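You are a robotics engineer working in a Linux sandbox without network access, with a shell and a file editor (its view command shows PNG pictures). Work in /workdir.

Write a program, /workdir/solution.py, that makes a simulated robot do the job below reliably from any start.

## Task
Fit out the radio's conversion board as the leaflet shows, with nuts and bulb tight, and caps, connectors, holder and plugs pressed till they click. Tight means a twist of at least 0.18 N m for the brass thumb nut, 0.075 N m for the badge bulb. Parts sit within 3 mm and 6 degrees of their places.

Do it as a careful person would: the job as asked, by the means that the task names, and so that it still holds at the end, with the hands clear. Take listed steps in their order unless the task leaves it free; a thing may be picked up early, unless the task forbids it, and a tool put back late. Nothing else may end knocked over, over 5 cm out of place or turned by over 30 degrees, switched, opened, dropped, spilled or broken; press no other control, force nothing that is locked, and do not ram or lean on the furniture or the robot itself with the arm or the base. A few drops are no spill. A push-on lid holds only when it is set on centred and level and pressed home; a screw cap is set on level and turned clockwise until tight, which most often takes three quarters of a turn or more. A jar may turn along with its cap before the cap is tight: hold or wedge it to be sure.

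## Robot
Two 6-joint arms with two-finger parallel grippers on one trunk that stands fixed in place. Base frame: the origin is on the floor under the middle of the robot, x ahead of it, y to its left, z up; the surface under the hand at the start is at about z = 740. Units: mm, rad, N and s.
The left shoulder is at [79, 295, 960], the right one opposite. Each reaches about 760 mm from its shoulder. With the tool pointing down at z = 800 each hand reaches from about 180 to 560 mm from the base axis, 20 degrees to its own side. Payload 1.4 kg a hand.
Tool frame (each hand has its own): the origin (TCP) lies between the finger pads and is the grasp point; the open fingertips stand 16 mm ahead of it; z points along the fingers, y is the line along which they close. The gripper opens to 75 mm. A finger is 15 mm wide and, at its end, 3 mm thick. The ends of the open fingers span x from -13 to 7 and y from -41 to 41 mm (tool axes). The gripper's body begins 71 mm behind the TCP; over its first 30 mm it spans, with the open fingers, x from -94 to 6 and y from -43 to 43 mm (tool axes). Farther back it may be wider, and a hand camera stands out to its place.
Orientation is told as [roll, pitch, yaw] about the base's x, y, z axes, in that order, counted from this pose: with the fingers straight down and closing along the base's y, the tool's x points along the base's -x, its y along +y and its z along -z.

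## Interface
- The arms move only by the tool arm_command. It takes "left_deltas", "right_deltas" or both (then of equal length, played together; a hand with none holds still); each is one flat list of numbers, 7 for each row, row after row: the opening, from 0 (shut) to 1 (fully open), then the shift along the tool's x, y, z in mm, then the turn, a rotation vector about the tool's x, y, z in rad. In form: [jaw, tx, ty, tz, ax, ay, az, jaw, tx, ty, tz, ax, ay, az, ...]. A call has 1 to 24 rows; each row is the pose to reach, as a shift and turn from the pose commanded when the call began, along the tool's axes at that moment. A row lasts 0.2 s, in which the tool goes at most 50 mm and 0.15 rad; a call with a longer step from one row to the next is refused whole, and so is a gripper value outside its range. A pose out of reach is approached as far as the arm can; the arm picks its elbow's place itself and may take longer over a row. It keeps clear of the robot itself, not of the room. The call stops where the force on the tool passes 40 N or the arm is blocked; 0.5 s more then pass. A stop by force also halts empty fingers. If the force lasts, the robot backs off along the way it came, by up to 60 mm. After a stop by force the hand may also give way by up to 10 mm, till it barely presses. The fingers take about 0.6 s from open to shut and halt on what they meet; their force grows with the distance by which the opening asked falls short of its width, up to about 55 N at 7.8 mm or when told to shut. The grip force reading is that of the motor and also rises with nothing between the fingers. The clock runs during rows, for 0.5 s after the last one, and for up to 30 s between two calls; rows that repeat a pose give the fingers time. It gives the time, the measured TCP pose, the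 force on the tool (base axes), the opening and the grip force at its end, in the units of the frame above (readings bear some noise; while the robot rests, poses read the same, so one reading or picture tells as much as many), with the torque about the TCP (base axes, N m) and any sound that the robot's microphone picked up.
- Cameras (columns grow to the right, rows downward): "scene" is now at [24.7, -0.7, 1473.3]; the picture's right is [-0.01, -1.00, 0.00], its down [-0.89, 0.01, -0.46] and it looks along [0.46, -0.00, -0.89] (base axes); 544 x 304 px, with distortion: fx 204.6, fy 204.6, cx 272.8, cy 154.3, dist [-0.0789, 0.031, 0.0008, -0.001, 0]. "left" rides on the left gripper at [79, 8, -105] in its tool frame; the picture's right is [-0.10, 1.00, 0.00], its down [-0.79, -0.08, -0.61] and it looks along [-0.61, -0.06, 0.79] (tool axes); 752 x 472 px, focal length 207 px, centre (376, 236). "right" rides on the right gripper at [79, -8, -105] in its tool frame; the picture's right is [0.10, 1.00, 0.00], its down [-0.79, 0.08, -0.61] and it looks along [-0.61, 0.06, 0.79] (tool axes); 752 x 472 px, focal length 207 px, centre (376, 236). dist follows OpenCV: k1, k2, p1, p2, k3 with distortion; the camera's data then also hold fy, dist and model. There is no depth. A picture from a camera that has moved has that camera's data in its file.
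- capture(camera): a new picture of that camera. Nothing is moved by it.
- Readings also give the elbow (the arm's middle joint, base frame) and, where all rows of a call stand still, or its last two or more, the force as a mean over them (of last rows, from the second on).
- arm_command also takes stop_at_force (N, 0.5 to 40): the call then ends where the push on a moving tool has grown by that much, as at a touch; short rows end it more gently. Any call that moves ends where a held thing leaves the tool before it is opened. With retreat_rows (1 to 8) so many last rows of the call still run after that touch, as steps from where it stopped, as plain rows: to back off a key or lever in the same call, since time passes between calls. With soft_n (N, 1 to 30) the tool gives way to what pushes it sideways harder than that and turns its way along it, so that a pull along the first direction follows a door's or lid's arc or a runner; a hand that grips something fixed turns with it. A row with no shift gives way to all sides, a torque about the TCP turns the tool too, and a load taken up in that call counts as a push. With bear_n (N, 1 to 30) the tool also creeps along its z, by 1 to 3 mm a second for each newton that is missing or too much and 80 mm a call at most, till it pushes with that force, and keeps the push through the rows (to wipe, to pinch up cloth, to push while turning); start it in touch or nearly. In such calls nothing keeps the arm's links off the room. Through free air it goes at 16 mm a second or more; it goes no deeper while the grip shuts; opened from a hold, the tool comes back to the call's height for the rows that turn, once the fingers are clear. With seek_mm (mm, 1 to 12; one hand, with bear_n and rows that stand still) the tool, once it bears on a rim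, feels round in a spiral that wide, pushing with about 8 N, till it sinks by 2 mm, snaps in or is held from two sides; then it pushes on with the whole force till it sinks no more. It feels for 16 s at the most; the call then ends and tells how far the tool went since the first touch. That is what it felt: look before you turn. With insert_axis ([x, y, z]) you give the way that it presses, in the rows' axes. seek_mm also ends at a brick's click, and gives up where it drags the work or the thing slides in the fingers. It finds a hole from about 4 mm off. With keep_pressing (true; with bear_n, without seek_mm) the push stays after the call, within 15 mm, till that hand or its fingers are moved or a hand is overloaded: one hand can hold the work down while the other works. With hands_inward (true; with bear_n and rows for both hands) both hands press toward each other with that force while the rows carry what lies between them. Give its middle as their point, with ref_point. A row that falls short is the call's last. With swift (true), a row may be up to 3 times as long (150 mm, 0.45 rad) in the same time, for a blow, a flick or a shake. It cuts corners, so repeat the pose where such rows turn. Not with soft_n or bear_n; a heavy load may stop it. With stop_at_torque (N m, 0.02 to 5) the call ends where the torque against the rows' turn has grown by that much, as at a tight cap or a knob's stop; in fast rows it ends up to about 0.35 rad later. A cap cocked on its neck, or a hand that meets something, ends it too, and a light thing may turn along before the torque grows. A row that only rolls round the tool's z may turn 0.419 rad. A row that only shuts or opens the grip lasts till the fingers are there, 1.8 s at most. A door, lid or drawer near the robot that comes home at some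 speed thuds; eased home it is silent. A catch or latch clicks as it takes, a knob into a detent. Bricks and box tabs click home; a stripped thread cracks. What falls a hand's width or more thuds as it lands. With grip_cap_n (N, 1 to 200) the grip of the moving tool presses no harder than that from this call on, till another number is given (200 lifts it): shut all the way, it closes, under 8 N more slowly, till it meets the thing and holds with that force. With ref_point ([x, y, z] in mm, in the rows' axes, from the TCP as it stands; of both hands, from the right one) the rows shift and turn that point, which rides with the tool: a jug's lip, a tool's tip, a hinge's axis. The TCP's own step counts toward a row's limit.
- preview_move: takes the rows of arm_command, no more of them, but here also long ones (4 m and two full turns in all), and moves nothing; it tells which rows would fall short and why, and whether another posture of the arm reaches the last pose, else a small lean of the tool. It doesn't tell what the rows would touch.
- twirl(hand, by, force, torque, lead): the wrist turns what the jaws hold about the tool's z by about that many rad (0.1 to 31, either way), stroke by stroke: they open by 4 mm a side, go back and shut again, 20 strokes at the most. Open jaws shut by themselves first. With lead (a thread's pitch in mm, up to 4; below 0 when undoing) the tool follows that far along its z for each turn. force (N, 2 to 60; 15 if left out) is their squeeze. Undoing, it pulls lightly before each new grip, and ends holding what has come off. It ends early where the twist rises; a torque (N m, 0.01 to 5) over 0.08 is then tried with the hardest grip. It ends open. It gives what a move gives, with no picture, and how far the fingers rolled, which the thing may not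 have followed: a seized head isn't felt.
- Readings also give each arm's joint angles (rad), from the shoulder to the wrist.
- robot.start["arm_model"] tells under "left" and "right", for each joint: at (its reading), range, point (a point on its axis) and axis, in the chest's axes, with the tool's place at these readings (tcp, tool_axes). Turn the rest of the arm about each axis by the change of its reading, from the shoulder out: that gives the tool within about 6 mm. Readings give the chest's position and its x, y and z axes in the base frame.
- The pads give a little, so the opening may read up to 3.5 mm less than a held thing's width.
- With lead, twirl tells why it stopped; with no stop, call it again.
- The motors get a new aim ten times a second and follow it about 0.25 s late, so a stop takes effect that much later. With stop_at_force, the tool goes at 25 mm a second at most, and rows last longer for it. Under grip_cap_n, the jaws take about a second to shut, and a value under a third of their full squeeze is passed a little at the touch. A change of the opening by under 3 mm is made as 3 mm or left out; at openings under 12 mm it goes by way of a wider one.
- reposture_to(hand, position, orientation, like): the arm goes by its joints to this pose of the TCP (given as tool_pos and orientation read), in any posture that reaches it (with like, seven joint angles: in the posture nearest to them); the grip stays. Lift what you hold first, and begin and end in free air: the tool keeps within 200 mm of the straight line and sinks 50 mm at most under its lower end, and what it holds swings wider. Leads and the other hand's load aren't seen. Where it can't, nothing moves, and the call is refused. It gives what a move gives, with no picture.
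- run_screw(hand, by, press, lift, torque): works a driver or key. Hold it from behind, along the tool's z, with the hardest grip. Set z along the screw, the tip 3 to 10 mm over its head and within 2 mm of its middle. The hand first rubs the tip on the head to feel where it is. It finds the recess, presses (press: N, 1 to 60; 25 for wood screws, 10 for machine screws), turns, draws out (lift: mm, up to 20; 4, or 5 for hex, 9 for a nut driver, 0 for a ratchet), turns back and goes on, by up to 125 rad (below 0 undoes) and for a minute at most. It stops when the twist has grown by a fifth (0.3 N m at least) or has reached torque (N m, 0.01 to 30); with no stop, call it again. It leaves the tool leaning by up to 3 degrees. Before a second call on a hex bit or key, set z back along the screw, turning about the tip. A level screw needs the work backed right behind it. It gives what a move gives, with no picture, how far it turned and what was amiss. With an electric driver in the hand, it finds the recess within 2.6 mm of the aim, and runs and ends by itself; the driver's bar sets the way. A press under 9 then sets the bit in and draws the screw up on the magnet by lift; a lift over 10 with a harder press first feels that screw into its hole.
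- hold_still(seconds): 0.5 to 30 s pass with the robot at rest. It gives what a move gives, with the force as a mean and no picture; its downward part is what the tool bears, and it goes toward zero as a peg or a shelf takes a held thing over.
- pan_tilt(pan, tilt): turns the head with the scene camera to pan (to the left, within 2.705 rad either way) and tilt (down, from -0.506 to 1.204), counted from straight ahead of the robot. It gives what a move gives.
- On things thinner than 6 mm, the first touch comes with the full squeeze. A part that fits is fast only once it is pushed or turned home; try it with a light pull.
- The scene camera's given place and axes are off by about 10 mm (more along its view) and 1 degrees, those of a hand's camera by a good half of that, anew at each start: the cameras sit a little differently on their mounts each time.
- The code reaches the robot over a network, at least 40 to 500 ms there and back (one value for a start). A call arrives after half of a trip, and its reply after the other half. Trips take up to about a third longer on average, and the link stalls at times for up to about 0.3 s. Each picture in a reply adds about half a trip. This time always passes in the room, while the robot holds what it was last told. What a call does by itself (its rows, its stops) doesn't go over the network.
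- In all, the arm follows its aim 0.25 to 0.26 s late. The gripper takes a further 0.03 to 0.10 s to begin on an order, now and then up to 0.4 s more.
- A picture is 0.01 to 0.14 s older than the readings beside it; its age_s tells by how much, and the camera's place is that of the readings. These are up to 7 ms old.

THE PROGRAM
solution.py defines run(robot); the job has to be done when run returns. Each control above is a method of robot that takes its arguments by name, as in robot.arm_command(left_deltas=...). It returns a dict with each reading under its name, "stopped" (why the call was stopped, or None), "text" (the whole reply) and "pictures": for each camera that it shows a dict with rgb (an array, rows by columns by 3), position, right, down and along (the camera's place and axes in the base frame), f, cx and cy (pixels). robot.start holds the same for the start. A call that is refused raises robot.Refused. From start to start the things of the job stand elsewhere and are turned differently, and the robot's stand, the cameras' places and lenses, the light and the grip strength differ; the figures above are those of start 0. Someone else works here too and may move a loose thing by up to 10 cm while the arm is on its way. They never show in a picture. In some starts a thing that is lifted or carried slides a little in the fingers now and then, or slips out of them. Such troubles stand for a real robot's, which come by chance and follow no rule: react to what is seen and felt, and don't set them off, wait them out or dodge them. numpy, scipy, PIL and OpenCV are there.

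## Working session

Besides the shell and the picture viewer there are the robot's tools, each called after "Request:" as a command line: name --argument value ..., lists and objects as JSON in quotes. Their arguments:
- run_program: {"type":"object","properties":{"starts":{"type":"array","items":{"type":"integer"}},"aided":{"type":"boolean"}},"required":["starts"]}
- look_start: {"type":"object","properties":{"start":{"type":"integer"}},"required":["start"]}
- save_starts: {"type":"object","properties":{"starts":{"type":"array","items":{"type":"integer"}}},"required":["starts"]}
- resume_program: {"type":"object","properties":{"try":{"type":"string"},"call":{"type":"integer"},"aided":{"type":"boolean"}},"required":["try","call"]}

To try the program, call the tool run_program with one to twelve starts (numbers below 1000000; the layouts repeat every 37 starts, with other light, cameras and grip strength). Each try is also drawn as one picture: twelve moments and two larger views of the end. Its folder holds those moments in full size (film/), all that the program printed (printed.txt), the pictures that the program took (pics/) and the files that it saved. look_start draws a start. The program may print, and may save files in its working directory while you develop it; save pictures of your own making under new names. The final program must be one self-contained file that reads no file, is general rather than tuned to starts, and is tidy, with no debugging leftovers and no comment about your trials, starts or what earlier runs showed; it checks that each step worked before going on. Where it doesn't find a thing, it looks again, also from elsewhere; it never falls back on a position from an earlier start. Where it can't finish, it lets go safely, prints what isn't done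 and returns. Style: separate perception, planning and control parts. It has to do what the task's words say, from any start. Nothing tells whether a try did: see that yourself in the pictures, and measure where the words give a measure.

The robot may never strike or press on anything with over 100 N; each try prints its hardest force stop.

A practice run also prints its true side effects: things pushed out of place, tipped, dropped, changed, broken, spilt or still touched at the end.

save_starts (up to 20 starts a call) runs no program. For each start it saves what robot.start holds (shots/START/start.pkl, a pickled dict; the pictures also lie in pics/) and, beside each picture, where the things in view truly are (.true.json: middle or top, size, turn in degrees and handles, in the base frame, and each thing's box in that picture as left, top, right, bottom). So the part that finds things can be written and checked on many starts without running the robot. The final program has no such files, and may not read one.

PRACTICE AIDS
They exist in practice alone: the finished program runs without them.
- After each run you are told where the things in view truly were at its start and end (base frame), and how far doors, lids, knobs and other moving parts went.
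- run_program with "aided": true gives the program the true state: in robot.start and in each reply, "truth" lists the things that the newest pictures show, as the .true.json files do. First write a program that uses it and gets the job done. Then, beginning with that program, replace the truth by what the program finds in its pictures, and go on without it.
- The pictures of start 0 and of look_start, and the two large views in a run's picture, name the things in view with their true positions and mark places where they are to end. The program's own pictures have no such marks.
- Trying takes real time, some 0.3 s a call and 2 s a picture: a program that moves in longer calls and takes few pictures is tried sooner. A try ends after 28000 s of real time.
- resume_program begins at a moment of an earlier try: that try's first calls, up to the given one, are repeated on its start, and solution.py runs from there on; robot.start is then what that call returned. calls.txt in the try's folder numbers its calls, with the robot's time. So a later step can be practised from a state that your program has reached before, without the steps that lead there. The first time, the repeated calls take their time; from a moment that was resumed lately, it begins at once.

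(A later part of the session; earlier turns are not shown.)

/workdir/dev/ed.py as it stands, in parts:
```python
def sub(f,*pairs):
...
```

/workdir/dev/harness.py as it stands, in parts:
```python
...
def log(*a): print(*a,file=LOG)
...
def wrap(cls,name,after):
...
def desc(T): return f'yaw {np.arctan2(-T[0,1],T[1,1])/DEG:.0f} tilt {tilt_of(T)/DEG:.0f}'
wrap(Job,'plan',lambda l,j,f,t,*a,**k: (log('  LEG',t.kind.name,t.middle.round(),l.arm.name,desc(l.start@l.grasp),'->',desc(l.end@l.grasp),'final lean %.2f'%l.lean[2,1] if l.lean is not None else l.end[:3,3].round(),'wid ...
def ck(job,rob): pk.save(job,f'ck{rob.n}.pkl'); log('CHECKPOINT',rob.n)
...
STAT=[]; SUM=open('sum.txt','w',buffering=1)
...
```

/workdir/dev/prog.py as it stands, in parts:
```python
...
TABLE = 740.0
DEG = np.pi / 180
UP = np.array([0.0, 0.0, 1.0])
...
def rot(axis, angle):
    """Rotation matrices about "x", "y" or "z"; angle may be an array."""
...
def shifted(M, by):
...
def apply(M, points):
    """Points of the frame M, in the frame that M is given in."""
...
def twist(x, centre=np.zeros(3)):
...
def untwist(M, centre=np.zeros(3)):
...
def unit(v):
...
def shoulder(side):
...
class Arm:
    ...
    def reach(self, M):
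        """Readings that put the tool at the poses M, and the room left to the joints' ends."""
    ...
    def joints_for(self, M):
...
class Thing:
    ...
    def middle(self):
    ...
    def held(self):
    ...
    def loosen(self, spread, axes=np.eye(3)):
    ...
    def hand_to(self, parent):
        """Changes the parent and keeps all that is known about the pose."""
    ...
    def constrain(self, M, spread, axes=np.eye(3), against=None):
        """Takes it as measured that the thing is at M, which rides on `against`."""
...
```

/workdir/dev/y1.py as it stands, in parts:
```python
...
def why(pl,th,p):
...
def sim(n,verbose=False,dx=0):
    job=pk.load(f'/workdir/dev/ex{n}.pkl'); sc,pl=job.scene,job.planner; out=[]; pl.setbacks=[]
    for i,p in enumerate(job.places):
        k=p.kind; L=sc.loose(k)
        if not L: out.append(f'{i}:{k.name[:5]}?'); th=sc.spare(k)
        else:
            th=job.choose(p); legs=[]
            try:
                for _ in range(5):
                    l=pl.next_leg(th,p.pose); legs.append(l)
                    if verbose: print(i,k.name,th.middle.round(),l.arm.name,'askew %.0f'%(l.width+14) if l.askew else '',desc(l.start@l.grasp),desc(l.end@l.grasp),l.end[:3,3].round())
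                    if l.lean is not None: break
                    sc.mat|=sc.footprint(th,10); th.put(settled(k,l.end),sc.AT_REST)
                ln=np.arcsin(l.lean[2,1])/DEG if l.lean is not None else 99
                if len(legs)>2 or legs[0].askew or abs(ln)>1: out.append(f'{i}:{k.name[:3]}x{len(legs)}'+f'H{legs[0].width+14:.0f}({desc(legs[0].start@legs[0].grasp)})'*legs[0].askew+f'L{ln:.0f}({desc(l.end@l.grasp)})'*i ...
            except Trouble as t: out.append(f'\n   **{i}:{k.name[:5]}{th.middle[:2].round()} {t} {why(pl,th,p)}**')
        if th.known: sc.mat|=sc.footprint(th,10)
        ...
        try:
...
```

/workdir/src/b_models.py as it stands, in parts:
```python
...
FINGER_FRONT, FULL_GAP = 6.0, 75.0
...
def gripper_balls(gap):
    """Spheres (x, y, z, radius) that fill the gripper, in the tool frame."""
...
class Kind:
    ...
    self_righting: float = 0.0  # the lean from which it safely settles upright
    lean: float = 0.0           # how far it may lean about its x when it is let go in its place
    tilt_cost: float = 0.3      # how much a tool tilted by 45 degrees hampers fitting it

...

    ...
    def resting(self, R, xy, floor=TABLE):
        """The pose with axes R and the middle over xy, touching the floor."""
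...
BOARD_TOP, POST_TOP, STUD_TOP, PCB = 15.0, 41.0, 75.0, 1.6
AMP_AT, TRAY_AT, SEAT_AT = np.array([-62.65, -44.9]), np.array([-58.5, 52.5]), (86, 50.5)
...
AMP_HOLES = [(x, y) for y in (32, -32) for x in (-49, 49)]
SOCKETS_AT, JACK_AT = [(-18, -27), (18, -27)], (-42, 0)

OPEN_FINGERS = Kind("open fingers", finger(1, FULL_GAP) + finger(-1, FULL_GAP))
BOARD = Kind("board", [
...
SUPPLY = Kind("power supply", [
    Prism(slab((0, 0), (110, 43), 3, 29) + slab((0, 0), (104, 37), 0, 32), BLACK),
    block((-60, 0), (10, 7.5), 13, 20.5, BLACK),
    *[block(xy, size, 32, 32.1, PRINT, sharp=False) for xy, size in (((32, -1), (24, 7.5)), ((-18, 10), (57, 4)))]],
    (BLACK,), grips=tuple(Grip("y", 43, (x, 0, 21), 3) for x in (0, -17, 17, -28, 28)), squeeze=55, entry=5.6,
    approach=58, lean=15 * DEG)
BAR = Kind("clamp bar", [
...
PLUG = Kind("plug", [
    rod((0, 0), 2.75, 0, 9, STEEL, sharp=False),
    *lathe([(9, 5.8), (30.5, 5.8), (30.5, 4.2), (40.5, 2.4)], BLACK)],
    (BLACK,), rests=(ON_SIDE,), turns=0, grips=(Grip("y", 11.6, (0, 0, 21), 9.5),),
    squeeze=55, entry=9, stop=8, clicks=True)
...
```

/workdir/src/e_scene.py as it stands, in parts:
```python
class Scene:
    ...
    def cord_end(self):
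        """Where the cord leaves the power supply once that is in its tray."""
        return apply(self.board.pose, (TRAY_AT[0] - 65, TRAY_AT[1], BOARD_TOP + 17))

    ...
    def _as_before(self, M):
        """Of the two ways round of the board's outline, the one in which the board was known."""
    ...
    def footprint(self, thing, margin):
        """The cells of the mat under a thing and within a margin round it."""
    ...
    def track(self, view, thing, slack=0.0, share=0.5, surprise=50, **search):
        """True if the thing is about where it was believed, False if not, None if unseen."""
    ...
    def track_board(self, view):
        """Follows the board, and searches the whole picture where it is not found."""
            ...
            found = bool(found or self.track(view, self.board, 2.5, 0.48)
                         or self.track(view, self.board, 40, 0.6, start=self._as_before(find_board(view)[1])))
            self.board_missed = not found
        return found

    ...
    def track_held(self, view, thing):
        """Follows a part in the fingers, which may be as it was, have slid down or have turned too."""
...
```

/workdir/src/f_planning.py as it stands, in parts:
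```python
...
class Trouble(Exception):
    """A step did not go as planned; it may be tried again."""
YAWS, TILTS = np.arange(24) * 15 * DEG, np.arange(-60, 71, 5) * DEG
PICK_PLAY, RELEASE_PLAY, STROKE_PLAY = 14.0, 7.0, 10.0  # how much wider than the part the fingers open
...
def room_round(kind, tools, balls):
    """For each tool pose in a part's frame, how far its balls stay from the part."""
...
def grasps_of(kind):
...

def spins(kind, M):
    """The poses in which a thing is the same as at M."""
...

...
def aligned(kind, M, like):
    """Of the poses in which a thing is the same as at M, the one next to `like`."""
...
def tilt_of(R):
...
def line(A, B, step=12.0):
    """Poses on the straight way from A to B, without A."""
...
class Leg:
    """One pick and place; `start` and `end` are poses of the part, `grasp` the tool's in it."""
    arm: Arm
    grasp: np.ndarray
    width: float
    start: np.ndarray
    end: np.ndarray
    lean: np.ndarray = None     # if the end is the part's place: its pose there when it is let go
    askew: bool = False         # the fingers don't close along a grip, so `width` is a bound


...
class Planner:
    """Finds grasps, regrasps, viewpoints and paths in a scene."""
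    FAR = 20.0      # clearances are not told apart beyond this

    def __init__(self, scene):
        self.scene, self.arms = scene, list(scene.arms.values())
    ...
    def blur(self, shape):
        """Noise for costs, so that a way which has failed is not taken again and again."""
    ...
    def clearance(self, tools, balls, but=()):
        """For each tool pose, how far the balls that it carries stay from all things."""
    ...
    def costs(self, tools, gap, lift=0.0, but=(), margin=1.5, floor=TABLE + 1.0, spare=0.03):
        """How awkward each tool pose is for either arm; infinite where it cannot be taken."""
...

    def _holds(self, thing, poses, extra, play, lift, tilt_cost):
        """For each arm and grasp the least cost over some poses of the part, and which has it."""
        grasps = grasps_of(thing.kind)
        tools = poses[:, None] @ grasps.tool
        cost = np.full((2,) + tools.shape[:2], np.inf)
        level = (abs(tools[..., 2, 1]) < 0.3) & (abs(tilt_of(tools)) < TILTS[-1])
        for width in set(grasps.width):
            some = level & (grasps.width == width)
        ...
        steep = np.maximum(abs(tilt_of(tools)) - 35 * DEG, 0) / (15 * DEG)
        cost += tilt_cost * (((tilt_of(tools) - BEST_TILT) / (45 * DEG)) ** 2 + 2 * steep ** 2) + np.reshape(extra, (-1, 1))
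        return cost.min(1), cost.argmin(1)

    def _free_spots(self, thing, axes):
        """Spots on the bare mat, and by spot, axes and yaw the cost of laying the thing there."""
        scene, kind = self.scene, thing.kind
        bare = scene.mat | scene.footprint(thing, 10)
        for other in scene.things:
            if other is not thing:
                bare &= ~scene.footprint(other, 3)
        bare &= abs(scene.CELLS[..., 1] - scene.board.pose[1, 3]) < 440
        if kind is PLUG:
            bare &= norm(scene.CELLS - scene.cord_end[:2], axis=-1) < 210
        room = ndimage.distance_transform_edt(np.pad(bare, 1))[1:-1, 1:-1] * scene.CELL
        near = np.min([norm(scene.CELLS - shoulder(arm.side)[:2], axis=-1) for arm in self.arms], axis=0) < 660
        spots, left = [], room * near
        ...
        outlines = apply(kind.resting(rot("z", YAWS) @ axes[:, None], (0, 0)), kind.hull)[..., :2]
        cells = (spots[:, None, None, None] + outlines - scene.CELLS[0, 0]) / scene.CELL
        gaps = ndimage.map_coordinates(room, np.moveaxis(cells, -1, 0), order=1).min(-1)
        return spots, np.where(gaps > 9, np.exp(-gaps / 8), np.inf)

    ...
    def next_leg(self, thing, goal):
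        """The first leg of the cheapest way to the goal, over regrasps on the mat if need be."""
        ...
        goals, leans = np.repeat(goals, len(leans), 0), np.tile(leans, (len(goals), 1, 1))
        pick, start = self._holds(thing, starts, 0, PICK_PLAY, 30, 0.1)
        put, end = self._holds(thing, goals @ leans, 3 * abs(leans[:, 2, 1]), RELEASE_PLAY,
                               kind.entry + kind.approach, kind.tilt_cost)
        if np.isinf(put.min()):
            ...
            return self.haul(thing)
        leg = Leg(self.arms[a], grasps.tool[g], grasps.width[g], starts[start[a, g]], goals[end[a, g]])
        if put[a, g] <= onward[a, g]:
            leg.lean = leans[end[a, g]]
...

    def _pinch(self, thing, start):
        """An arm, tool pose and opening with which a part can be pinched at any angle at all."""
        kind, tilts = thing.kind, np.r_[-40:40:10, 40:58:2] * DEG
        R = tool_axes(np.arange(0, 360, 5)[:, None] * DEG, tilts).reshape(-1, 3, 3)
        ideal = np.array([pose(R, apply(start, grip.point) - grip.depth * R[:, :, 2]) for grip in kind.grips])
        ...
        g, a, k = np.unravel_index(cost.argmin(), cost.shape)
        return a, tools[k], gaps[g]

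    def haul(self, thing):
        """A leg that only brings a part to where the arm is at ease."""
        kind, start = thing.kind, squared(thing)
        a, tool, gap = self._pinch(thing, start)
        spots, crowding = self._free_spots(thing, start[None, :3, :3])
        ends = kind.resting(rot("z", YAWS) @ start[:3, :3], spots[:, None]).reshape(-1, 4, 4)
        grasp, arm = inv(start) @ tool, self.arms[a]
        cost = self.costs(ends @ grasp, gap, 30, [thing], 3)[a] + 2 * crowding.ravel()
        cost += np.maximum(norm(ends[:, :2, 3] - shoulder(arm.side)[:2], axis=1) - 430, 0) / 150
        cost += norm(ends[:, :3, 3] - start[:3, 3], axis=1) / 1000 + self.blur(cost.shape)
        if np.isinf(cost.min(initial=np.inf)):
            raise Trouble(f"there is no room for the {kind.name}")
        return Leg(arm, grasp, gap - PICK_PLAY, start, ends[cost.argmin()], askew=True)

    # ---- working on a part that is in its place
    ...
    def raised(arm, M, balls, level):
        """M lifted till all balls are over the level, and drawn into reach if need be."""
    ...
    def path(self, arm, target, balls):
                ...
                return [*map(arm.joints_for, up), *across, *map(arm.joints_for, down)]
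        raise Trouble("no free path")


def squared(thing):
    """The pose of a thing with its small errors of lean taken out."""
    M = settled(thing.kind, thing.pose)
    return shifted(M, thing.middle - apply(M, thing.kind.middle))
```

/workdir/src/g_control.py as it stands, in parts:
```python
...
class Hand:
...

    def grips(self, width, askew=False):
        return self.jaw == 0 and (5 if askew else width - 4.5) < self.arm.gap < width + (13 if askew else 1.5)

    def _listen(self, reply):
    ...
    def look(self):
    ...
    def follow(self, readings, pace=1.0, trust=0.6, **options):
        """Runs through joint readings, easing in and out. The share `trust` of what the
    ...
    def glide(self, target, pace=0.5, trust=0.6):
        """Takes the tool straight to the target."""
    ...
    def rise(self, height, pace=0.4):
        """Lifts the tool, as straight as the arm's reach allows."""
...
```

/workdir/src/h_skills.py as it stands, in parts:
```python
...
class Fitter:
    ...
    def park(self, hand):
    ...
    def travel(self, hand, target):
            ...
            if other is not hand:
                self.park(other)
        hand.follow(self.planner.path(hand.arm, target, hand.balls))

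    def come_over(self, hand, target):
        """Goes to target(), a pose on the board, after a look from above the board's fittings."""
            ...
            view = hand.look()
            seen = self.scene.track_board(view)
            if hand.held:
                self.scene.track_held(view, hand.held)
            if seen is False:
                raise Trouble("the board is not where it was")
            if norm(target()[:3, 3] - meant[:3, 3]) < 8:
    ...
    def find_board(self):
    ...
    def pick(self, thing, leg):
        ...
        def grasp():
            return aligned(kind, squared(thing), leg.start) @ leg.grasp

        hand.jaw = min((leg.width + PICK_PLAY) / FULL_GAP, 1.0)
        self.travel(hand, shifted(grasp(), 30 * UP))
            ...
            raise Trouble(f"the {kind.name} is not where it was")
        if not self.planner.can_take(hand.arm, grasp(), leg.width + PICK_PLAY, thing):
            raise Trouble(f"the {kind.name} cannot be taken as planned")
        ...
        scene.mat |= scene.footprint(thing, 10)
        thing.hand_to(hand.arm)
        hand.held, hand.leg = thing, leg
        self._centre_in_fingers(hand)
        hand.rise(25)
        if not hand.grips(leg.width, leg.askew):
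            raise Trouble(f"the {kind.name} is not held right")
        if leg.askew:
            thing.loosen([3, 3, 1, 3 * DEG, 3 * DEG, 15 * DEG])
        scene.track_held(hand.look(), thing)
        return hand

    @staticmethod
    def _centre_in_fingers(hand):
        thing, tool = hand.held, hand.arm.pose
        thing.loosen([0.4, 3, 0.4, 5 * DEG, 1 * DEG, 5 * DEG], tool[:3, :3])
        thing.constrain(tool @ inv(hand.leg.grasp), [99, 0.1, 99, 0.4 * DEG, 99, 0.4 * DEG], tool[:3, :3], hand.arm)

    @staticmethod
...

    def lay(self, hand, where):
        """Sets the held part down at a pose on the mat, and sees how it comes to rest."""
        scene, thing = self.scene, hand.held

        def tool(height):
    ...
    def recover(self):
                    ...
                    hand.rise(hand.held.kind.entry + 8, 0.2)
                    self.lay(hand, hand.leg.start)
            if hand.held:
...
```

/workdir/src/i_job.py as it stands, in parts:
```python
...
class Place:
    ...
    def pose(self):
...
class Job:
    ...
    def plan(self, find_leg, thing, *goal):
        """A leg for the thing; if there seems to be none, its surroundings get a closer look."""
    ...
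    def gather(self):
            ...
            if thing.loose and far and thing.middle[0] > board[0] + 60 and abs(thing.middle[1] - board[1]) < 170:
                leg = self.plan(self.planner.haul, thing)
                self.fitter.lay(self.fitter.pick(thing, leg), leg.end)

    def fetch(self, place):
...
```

View /workdir/v/a.png

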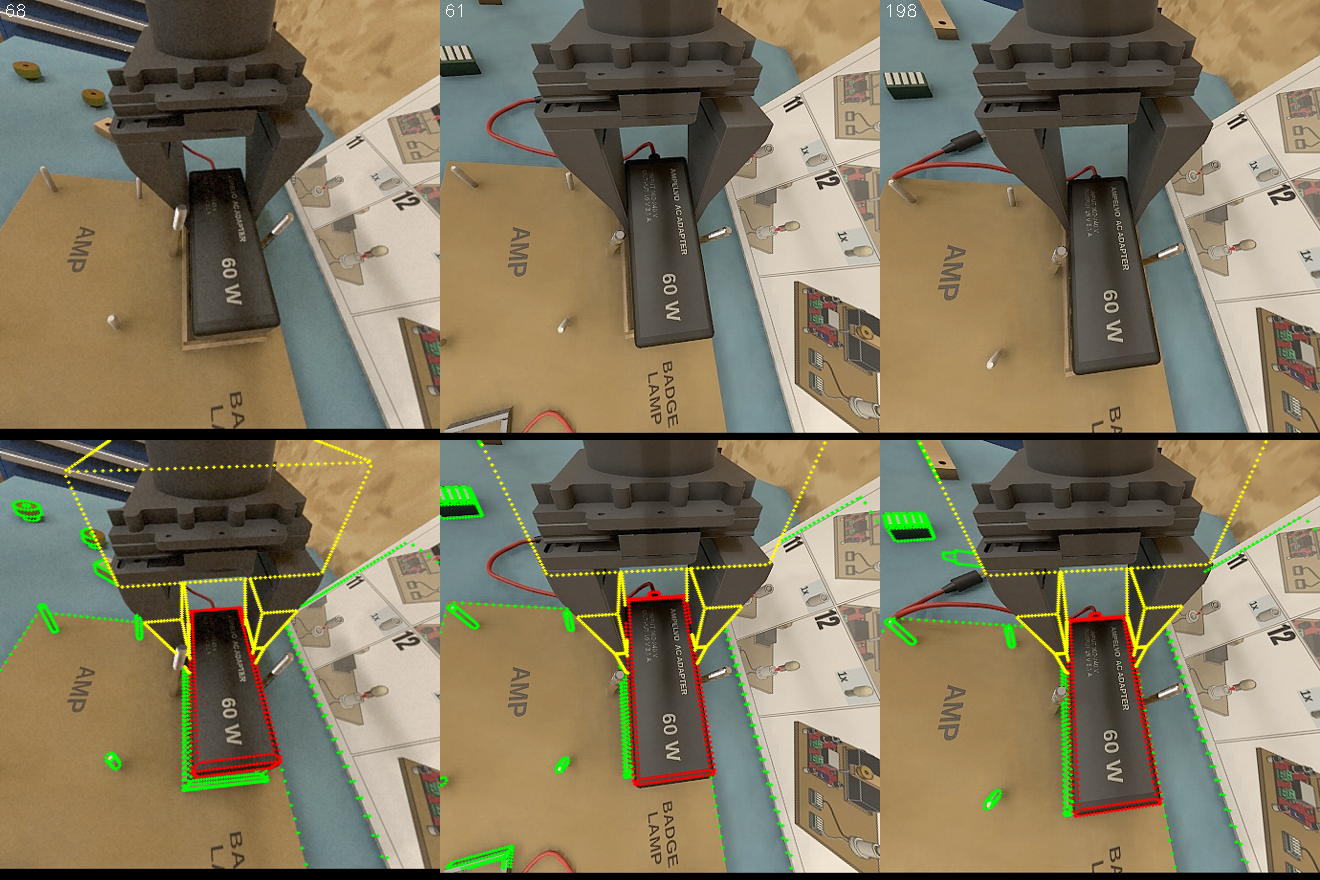

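```bash
cd /workdir/dev && python3 - <<'E'
from ed import sub
sub('src/b_models.py',
("""    lean: float = 0.0           # how far it may lean about its x when it is let go in its place
""","""    lean: float = 0.0           # how far it may lean about its x when it is taken or let go
"""),
("approach=58, lean=15 * DEG)","approach=58, lean=20 * DEG)"),
("SOCKETS_AT, JACK_AT = [(-18, -27), (18, -27)], (-42, 0)\n","SOCKETS_AT, JACK_AT = [(-18, -27), (18, -27)], (-42, 0)\nCORD_ROOT = np.array([-65.0, 0.0, 17.0])    # on the power supply\n"))
sub('src/e_scene.py',
("(TRAY_AT[0] - 65, TRAY_AT[1], BOARD_TOP + 17))","CORD_ROOT + (*TRAY_AT, BOARD_TOP))"),
("""                         or self.track(view, self.board, 40, 0.6, start=self._as_before(find_board(view)[1])))
""","""                         or self.track(view, self.board, 40, 0.6, start=self._as_before(find_board(view)[1]))
                         or self.track(view, self.board, 0.15, 0.3, 6))
"""))
sub('src/f_planning.py',
("""def spins(kind, M):""",'''@cache
def approaches_to(kind):
    """How wide the fingers open to take a kind, and by approach and grasp the tool's pose and a
    cost. A part that may lean is also approached askew: the closing fingers turn it into line."""
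    grasps = grasps_of(kind)
    if not kind.lean:
        return PICK_PLAY, grasps.tool[None], np.zeros((1, len(grasps.tool)))
    yaws, leans = np.mgrid[-2:3, -2:3].reshape(2, -1, 1) / 2
    R, tips = rot("z", yaws * 24 * DEG) @ rot("x", leans * kind.lean), apply(grasps.tool, (-2, 0, 10))
    turns = pose(R, tips - (R @ tips[..., None])[..., 0])
    tools = shifted(turns, -apply(turns, kind.corners)[..., 2:].min(-2) * UP) @ grasps.tool
    play = PICK_PLAY + 10
    room = np.array([room_round(kind, some, gripper_balls(grasps.width[0] + play)) for some in tools])
    return play, tools, np.where(room > 1.5, 0.5 * (yaws ** 2 + leans ** 2) + np.exp(-room / 2), np.inf)


def in_line(kind, M, tool, gap):
    """The pose into which the fingers have turned a part that lay at M, going by their gap."""
    for grip in kind.grips:
        axis, closing = M[:3, "xy".index(grip.axis)], tool[:3, 1]
        if abs(grip.width - 1 - gap) < 2.5 and abs(axis[2]) < 0.5:
            turn = np.arctan(np.cross(axis, closing)[2] / (axis @ closing))
            return twist(np.r_[0, 0, 0, turn * UP], apply(tool, (0, 0, 10))) @ M
    return M


def spins(kind, M):'''),
("""    \"\"\"One pick and place; `start` and `end` are poses of the part, `grasp` the tool's in it.\"\"\"
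    arm: Arm
    grasp: np.ndarray
    width: float
    start: np.ndarray
    end: np.ndarray
    lean: np.ndarray = None     # if the end is the part's place: its pose there when it is let go
    askew: bool = False         # the fingers don't close along a grip, so `width` is a bound
""","""    \"\"\"One pick and place; `start` and `end` are poses of the part.\"\"\"
    arm: Arm
    start: np.ndarray
    approach: np.ndarray        # the tool's pose in the part's frame before the fingers close
    gap: float                  # and their opening
    grasp: np.ndarray = None    # the same afterwards; None if it will show only then
    width: float = None
    end: np.ndarray = None
    lean: np.ndarray = None     # if the end is the part's place: its pose there when it is let go
"""),
("""    def _holds(self, thing, poses, extra, play, lift, tilt_cost):
        \"\"\"For each arm and grasp the least cost over some poses of the part, and which has it.\"\"\"
        grasps = grasps_of(thing.kind)
        tools = poses[:, None] @ grasps.tool
        cost = np.full((2,) + tools.shape[:2], np.inf)
        level = (abs(tools[..., 2, 1]) < 0.3) & (abs(tilt_of(tools)) < TILTS[-1])
""","""    def _holds(self, thing, tools, extra, play, lift, tilt_cost):
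        \"\"\"Of tool poses by choice and grasp: for each arm and grasp the least cost and its choice.\"\"\"
        grasps = grasps_of(thing.kind)
        cost = np.full((2,) + tools.shape[:2], np.inf)
        level = (abs(tools[..., 2, 1]) < 0.36) & (abs(tilt_of(tools)) < TILTS[-1]) & np.isfinite(extra)
"""),
(" + 2 * steep ** 2) + np.reshape(extra, (-1, 1))"," + 2 * steep ** 2) + extra"),
("""    def _free_spots(self, thing, axes):
        \"\"\"Spots on the bare mat, and by spot, axes and yaw the cost of laying the thing there.\"\"\"
        scene, kind = self.scene, thing.kind
        bare = scene.mat | scene.footprint(thing, 10)
        for other in scene.things:
            if other is not thing:
                bare &= ~scene.footprint(other, 3)
        bare &= abs(scene.CELLS[..., 1] - scene.board.pose[1, 3]) < 440
        if kind is PLUG:
            bare &= norm(scene.CELLS - scene.cord_end[:2], axis=-1) < 210
        room = ndimage.distance_transform_edt(np.pad(bare, 1))[1:-1, 1:-1] * scene.CELL
""","""    def _room_on_mat(self, thing):
        \"\"\"For each cell of the mat, how far it is from anything but the thing.\"\"\"
        scene = self.scene
        bare = scene.mat | scene.footprint(thing, 10) & thing.loose
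        for other in scene.things:
            if other is not thing:
                bare &= ~scene.footprint(other, 3)
        bare &= abs(scene.CELLS[..., 1] - scene.board.pose[1, 3]) < 440
        if thing.kind is PLUG:
            bare &= norm(scene.CELLS - scene.cord_end[:2], axis=-1) < 230
        return ndimage.distance_transform_edt(np.pad(bare, 1))[1:-1, 1:-1] * scene.CELL

    def _room_at(self, room, xy):
        cells = (xy - self.scene.CELLS[0, 0]) / self.scene.CELL
        return ndimage.map_coordinates(room, np.moveaxis(cells, -1, 0), order=1)

    def _free_spots(self, thing, axes):
        \"\"\"Spots on the bare mat, and by spot, axes and yaw the cost of laying the thing there.\"\"\"
        scene, kind, room = self.scene, thing.kind, self._room_on_mat(thing)
"""),
("""        cells = (spots[:, None, None, None] + outlines - scene.CELLS[0, 0]) / scene.CELL
        gaps = ndimage.map_coordinates(room, np.moveaxis(cells, -1, 0), order=1).min(-1)
""","""        gaps = self._room_at(room, spots[:, None, None, None] + outlines).min(-1)
"""),
("""        pick, start = self._holds(thing, starts, 0, PICK_PLAY, 30, 0.1)
        put, end = self._holds(thing, goals @ leans, 3 * abs(leans[:, 2, 1]), RELEASE_PLAY,
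""","""        play, approaches, skews = approaches_to(kind)
        pick, start = self._holds(thing, np.concatenate(starts[:, None, None] @ approaches),
                                  np.tile(skews, (len(starts), 1)), play, 30, 0.1)
        put, end = self._holds(thing, (goals @ leans)[:, None] @ grasps.tool, 3 * abs(leans[:, 2, 1:2]), RELEASE_PLAY,
"""),
("""        leg = Leg(self.arms[a], grasps.tool[g], grasps.width[g], starts[start[a, g]], goals[end[a, g]])
""","""        spin, way = divmod(start[a, g], len(approaches))
        leg = Leg(self.arms[a], starts[spin], approaches[way, g], grasps.width[g] + play,
                  grasps.tool[g], grasps.width[g], goals[end[a, g]])
"""),
("""    def _pinch(self, thing, start):
        \"\"\"An arm, tool pose and opening with which a part can be pinched at any angle at all.\"\"\"
        kind, tilts = thing.kind, np.r_[-40:40:10, 40:58:2] * DEG
""","""    def haul(self, thing):
        \"\"\"A leg that pinches a part at any angle at all, only to bring it within easy reach.\"\"\"
        kind, start, tilts = thing.kind, squared(thing), np.r_[-40:40:10, 40:58:2] * DEG
"""),
("""        return a, tools[k], gaps[g]

    def haul(self, thing):
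        \"\"\"A leg that only brings a part to where the arm is at ease.\"\"\"
        kind, start = thing.kind, squared(thing)
        a, tool, gap = self._pinch(thing, start)
        spots, crowding = self._free_spots(thing, start[None, :3, :3])
        ends = kind.resting(rot("z", YAWS) @ start[:3, :3], spots[:, None]).reshape(-1, 4, 4)
        grasp, arm = inv(start) @ tool, self.arms[a]
        cost = self.costs(ends @ grasp, gap, 30, [thing], 3)[a] + 2 * crowding.ravel()
        cost += np.maximum(norm(ends[:, :2, 3] - shoulder(arm.side)[:2], axis=1) - 430, 0) / 150
        cost += norm(ends[:, :3, 3] - start[:3, 3], axis=1) / 1000 + self.blur(cost.shape)
        if np.isinf(cost.min(initial=np.inf)):
            raise Trouble(f"there is no room for the {kind.name}")
        return Leg(arm, grasp, gap - PICK_PLAY, start, ends[cost.argmin()], askew=True)
""","""        return Leg(self.arms[a], start, inv(start) @ tools[k], gaps[g])

    def resting_place(self, thing, leg):
        \"\"\"Where a held part can be laid as it lay, within easy reach; at worst where it came from.\"\"\"
        start, arm = leg.start, leg.arm
        spots, crowding = self._free_spots(thing, start[None, :3, :3])
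        ends = thing.kind.resting(rot("z", YAWS) @ start[:3, :3], spots[:, None]).reshape(-1, 4, 4)
        cost = self.costs(ends @ leg.grasp, leg.width + PICK_PLAY, 30, [thing], 3, TABLE - 3)[self.arms.index(arm)]
        cost += np.maximum(norm(ends[:, :2, 3] - shoulder(arm.side)[:2], axis=1) - 430, 0) / 150
        cost += 2 * crowding.ravel() + norm(ends[:, :3, 3] - start[:3, 3], axis=1) / 1000 + self.blur(cost.shape)
        return start if np.isinf(cost.min(initial=np.inf)) else ends[cost.argmin()]
"""),
("""        raise Trouble("no free path")
""","""        raise Trouble("no free path")

    def hoist(self, arm, target, balls, supply):
        \"\"\"Readings that lift the supply till its cord hangs free and set the plug down on the
        bare mat beside the target. None where the cord will trail behind it anyway.\"\"\"
        here, there = supply.pose, target @ supply.local
        outward = -unit(there[:3, 0] * (1, 1, 0))
        if here[:3, 0] @ there[:3, 0] > 0.65 and (there[:3, 3] - here[:3, 3]) @ outward < 40:
            return None
        angles, heights = (a.ravel() for a in np.meshgrid(np.arange(-90, 91, 15) * DEG, (250, 215, 180, 145)))
        root, ways = apply(there, CORD_ROOT), rot("z", angles) @ outward
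        tools = shifted(target, 160 * ways - 35 * outward + np.outer(TABLE + heights - root[2], UP))
        cords = root + np.array([110, 140, 170])[:, None, None] * ways
        room = self._room_at(self._room_on_mat(supply), cords[..., :2])
        cost = np.exp(-room / 15).sum(0) + 0.3 * angles ** 2 - heights / 100
        cost += 9 * (arm.reach(tools)[1] < 0.01) + 9 * (self.clearance(tools, balls) < 15)
        up = [*map(arm.joints_for, line(arm.pose, self.raised(arm, arm.pose, balls, TABLE + 110)))]
        down = arm.joints_for(tools[cost.argmin()])
        return [*up, *(np.r_[q[0], self.HOISTED, q[4:]] for q in (up[-1], down)), down] if cost.min() < 5 else None
"""),
("""    FAR = 20.0      # clearances are not told apart beyond this
""","""    FAR = 20.0                      # clearances are not told apart beyond this
    HOISTED = (0.15, 1.35, 1.4)     # shoulder, elbow and wrist with the hand raised high
"""),
)
sub('src/g_control.py',
("""    def grips(self, width, askew=False):
        return self.jaw == 0 and (5 if askew else width - 4.5) < self.arm.gap < width + (13 if askew else 1.5)
""","""    def grips(self, width):
        return self.jaw == 0 and max(width - 4.5, 4) < self.arm.gap < width + 1.5
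"""))
sub('src/h_skills.py',
("""                self.park(other)
        hand.follow""","""                self.park(other)
        if hand.held and hand.held.kind is SUPPLY and (way := self.planner.hoist(hand.arm, target, hand.balls, hand.held)):
            hand.follow(way, 0.5)
        hand.follow"""),
("return aligned(kind, squared(thing), leg.start) @ leg.grasp\n\n        hand.jaw = min((leg.width + PICK_PLAY) / FULL_GAP, 1.0)","return aligned(kind, squared(thing), leg.start) @ leg.approach\n\n        hand.jaw = min(leg.gap / FULL_GAP, 1.0)"),
("grasp(), leg.width + PICK_PLAY, thing)","grasp(), leg.gap, thing)"),
("""        thing.hand_to(hand.arm)
        hand.held, hand.leg = thing, leg
        self._centre_in_fingers(hand)
        hand.rise(25)
        if not hand.grips(leg.width, leg.askew):
            raise Trouble(f"the {kind.name} is not held right")
        if leg.askew:
            thing.loosen([3, 3, 1, 3 * DEG, 3 * DEG, 15 * DEG])
        scene.track_held(hand.look(), thing)
        return hand

    @staticmethod
    def _centre_in_fingers(hand):
        thing, tool = hand.held, hand.arm.pose
        thing.loosen([0.4, 3, 0.4, 5 * DEG, 1 * DEG, 5 * DEG], tool[:3, :3])
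        thing.constrain(tool @ inv(hand.leg.grasp), [99, 0.1, 99, 0.4 * DEG, 99, 0.4 * DEG], tool[:3, :3], hand.arm)
""","""        self._take_hold(hand, thing, leg)
        hand.rise(25)
        if not hand.grips(leg.width):
            raise Trouble(f"the {kind.name} is not held right")
        scene.track_held(hand.look(), thing)
        return hand

    @staticmethod
    def _take_hold(hand, thing, leg):
        \"\"\"Follows how the closing fingers have turned and centred a part.\"\"\"
        tool, pinched = hand.arm.pose, leg.grasp is None
        if pinched:
            leg.width = hand.arm.gap + 1
            leg.grasp = inv(in_line(thing.kind, leg.start, leg.start @ leg.approach, hand.arm.gap)) @ leg.start @ leg.approach
        turn = leg.approach @ inv(leg.grasp)
        thing.local = leg.start @ turn @ inv(leg.start) @ thing.pose
        thing.hand_to(hand.arm)
        hand.held, hand.leg = thing, leg
        slack = 0.4 + 5 * norm(untwist(turn)[3:])
        thing.loosen([slack, 3, slack, 5 * DEG, (0.6 + slack) * DEG, 5 * DEG], tool[:3, :3])
        thing.constrain(tool @ inv(leg.grasp), [99, 0.1, 99, 0.4 * DEG, 99, 0.4 * DEG], tool[:3, :3], hand.arm)
        if pinched:
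            thing.loosen([3, 3, 1, 3 * DEG, 3 * DEG, 10 * DEG])
"""),
("""    def lay(self, hand, where):
        \"\"\"Sets the held part down at a pose on the mat, and sees how it comes to rest.\"\"\"
        scene, thing = self.scene, hand.held
""","""    def lay(self, hand, where=None):
        \"\"\"Sets the held part down at a pose on the mat, and sees how it comes to rest.\"\"\"
        scene, thing = self.scene, hand.held
        if where is None:
            where = self.planner.resting_place(thing, hand.leg)
"""),
("self.lay(hand, hand.leg.start)","self.lay(hand)"),
("""        scene.track_board(view)
        scene.track_held(view, thing)
        hand.glide(tool(4), 0.25)""","""        scene.track_board(view)
        if not hand.grips(hand.arm.gap):
            raise Trouble(f"the {thing.kind.name} has slipped")
        scene.track_held(view, thing)
        hand.glide(tool(4), 0.25)"""),
)
sub('src/i_job.py',("""                leg = self.plan(self.planner.haul, thing)
                self.fitter.lay(self.fitter.pick(thing, leg), leg.end)
""","""                self.fitter.lay(self.fitter.pick(thing, self.plan(self.planner.haul, thing)))
"""))
sub('dev/harness.py',
("""wrap(Job,'plan',lambda l,j,f,t,*a,**k: (log('  LEG',t.kind.name,t.middle.round(),l.arm.name,desc(l.start@l.grasp),'->',desc(l.end@l.grasp),'final lean %.2f'%l.lean[2,1] if l.lean is not None else l.end[:3,3].round(),'width',l.width,'askew'*l.askew),l.askew and STAT.append('H')))""",
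"""def _leg(l,j,f,t,*a,**k):
    if l.grasp is None: STAT.append('H'); return log('  LEG',t.kind.name,t.middle.round(),l.arm.name,desc(l.start@l.approach),'askew',l.gap)
    log('  LEG',t.kind.name,t.middle.round(),l.arm.name,desc(l.start@l.approach),'skew',(untwist(l.approach@inv(l.grasp))[3::2]/DEG).round(),'->',desc(l.end@l.grasp),'final lean %.2f'%l.lean[2,1] if l.lean is not None else l.end[:3,3].round(),'width',l.width)
wrap(Job,'plan',_leg)
wrap(Planner,'hoist',lambda r,*a: r and (log('   HOIST'),STAT.append('^')))"""))
sub('dev/y1.py',("""                    l=pl.next_leg(th,p.pose); legs.append(l)
""","""                    l=pl.next_leg(th,p.pose); legs.append(l); l.askew=l.grasp is None
                    if l.askew: l.grasp=l.approach; l.width=l.gap-14; l.end=pl.resting_place(th,l)
                    if k is SUPPLY: out.append(f'PSU{th.middle[:2].round()}{desc(l.start@l.approach)}{(untwist(l.approach@inv(l.grasp))[3::2]/DEG).round()}>{desc(l.end@l.grasp)}')
"""),("{why(pl,th,p)}",""))
E
cd .. && ./build.sh && cd dev && export OMP_NUM_THREADS=1 && time (python3 y1.py 0 1 2 3 4 & python3 y1.py 5 6 7 8 9; wait) 2>&1 | cut -c1-250
```

```text
0 [477.  78.] PSU[543. 313.]32/20[0. 0.]>-93/20 14:thumb?
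5 [480. -14.] 8:capx3H38(5/40) 10:terx3 PSU[640. 285.]-112/-20[-10. -12.]>91/-20 18:lamx2H75(50/10)
1 [579.  36.] 8:capx3H38(10/50) 9:terx3 10:terx3H39(-125/-30) PSU[577. 253.]-60/5[-10. -12.]>91/5 11:powx1L20(91/5) 12:clamp? 13:stroke10 14:thumb? 19:stroke13
6 [531. 132.] 6:capx3 8:capx3H38(-0/42) 10:terx4H51(25/48) PSU[556. 368.]112/-5[ 0. -0.]>92/-5 11:powx1L5(92/-5) 14:thumb?
2 [503. 104.] 9:terx3 PSU[649. 346.]102/-10[20. 12.]>89/-10
7 [521.  50.] 4:ampx2H58(5/54) 5:capx2H38(30/30) 9:terx3 PSU[661. 300.]110/-30[20. 12.]>92/-30
3 [524.  46.] 6:capx3H38(-25/44) 9:terx3 PSU[636. 288.]91/20[ 20. -12.]>-88/20 17:lever?
8 [539.  37.] 7:capx3 10:terx3 PSU[707. 335.]58/40[ 20. -24.]>-0/40 PSU[395. 405.]-0/-5[ 0. -0.]>85/-5 11:powx2L15(85/-5) 13:stroke13
4 [555. 131.] 9:terx3 PSU[668. 346.]-107/0[20.  0.]>-91/-0 11:powx1L15(-91/-0) 13:thux2H75(30/46) 19:stroke13
9 [515.  31.] 4:ampli? 6:capx3 8:capx2H38(25/46) 10:terx3 PSU[610. 288.]96/-25[10.  0.]>90/-25
real	1m29.865s
user	2m27.578s
sys	0m16.961s
```

```bash
cd /workdir && ls && wc -l src/*.py && cat dev/go.sh build.sh && cat solution.py && ls runs | tail -5
```

```text
build.sh
dev
pics
rect.py
runs
shots
solution.py
src
src_030
start0
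topdown.py
v
   130 src/a_geometry.py
   337 src/b_models.py
   210 src/c_belief.py
   348 src/d_vision.py
   300 src/e_scene.py
   447 src/f_planning.py
   136 src/g_control.py
   338 src/h_skills.py
   176 src/i_job.py
  2422 total
#!/bin/bash
# go.sh 'steps' [first]
cd /workdir && ./build.sh && printf "import sys; sys.path.insert(0,'/workdir/dev')\nfrom harness import *\ndef run(robot): do(Job(Rob(robot)), $1, ${2:-True})\n" > solution.py; cat solution.py | tail -1
#!/bin/bash
cd /workdir && cat src/?_*.py > dev/prog.py
import sys; sys.path.insert(0,'/workdir/dev')
from harness import *
def run(robot): do(Job(Rob(robot)), [11,12], True)
031_start5
031_start6
031_start7
031_start8
031_start9
```

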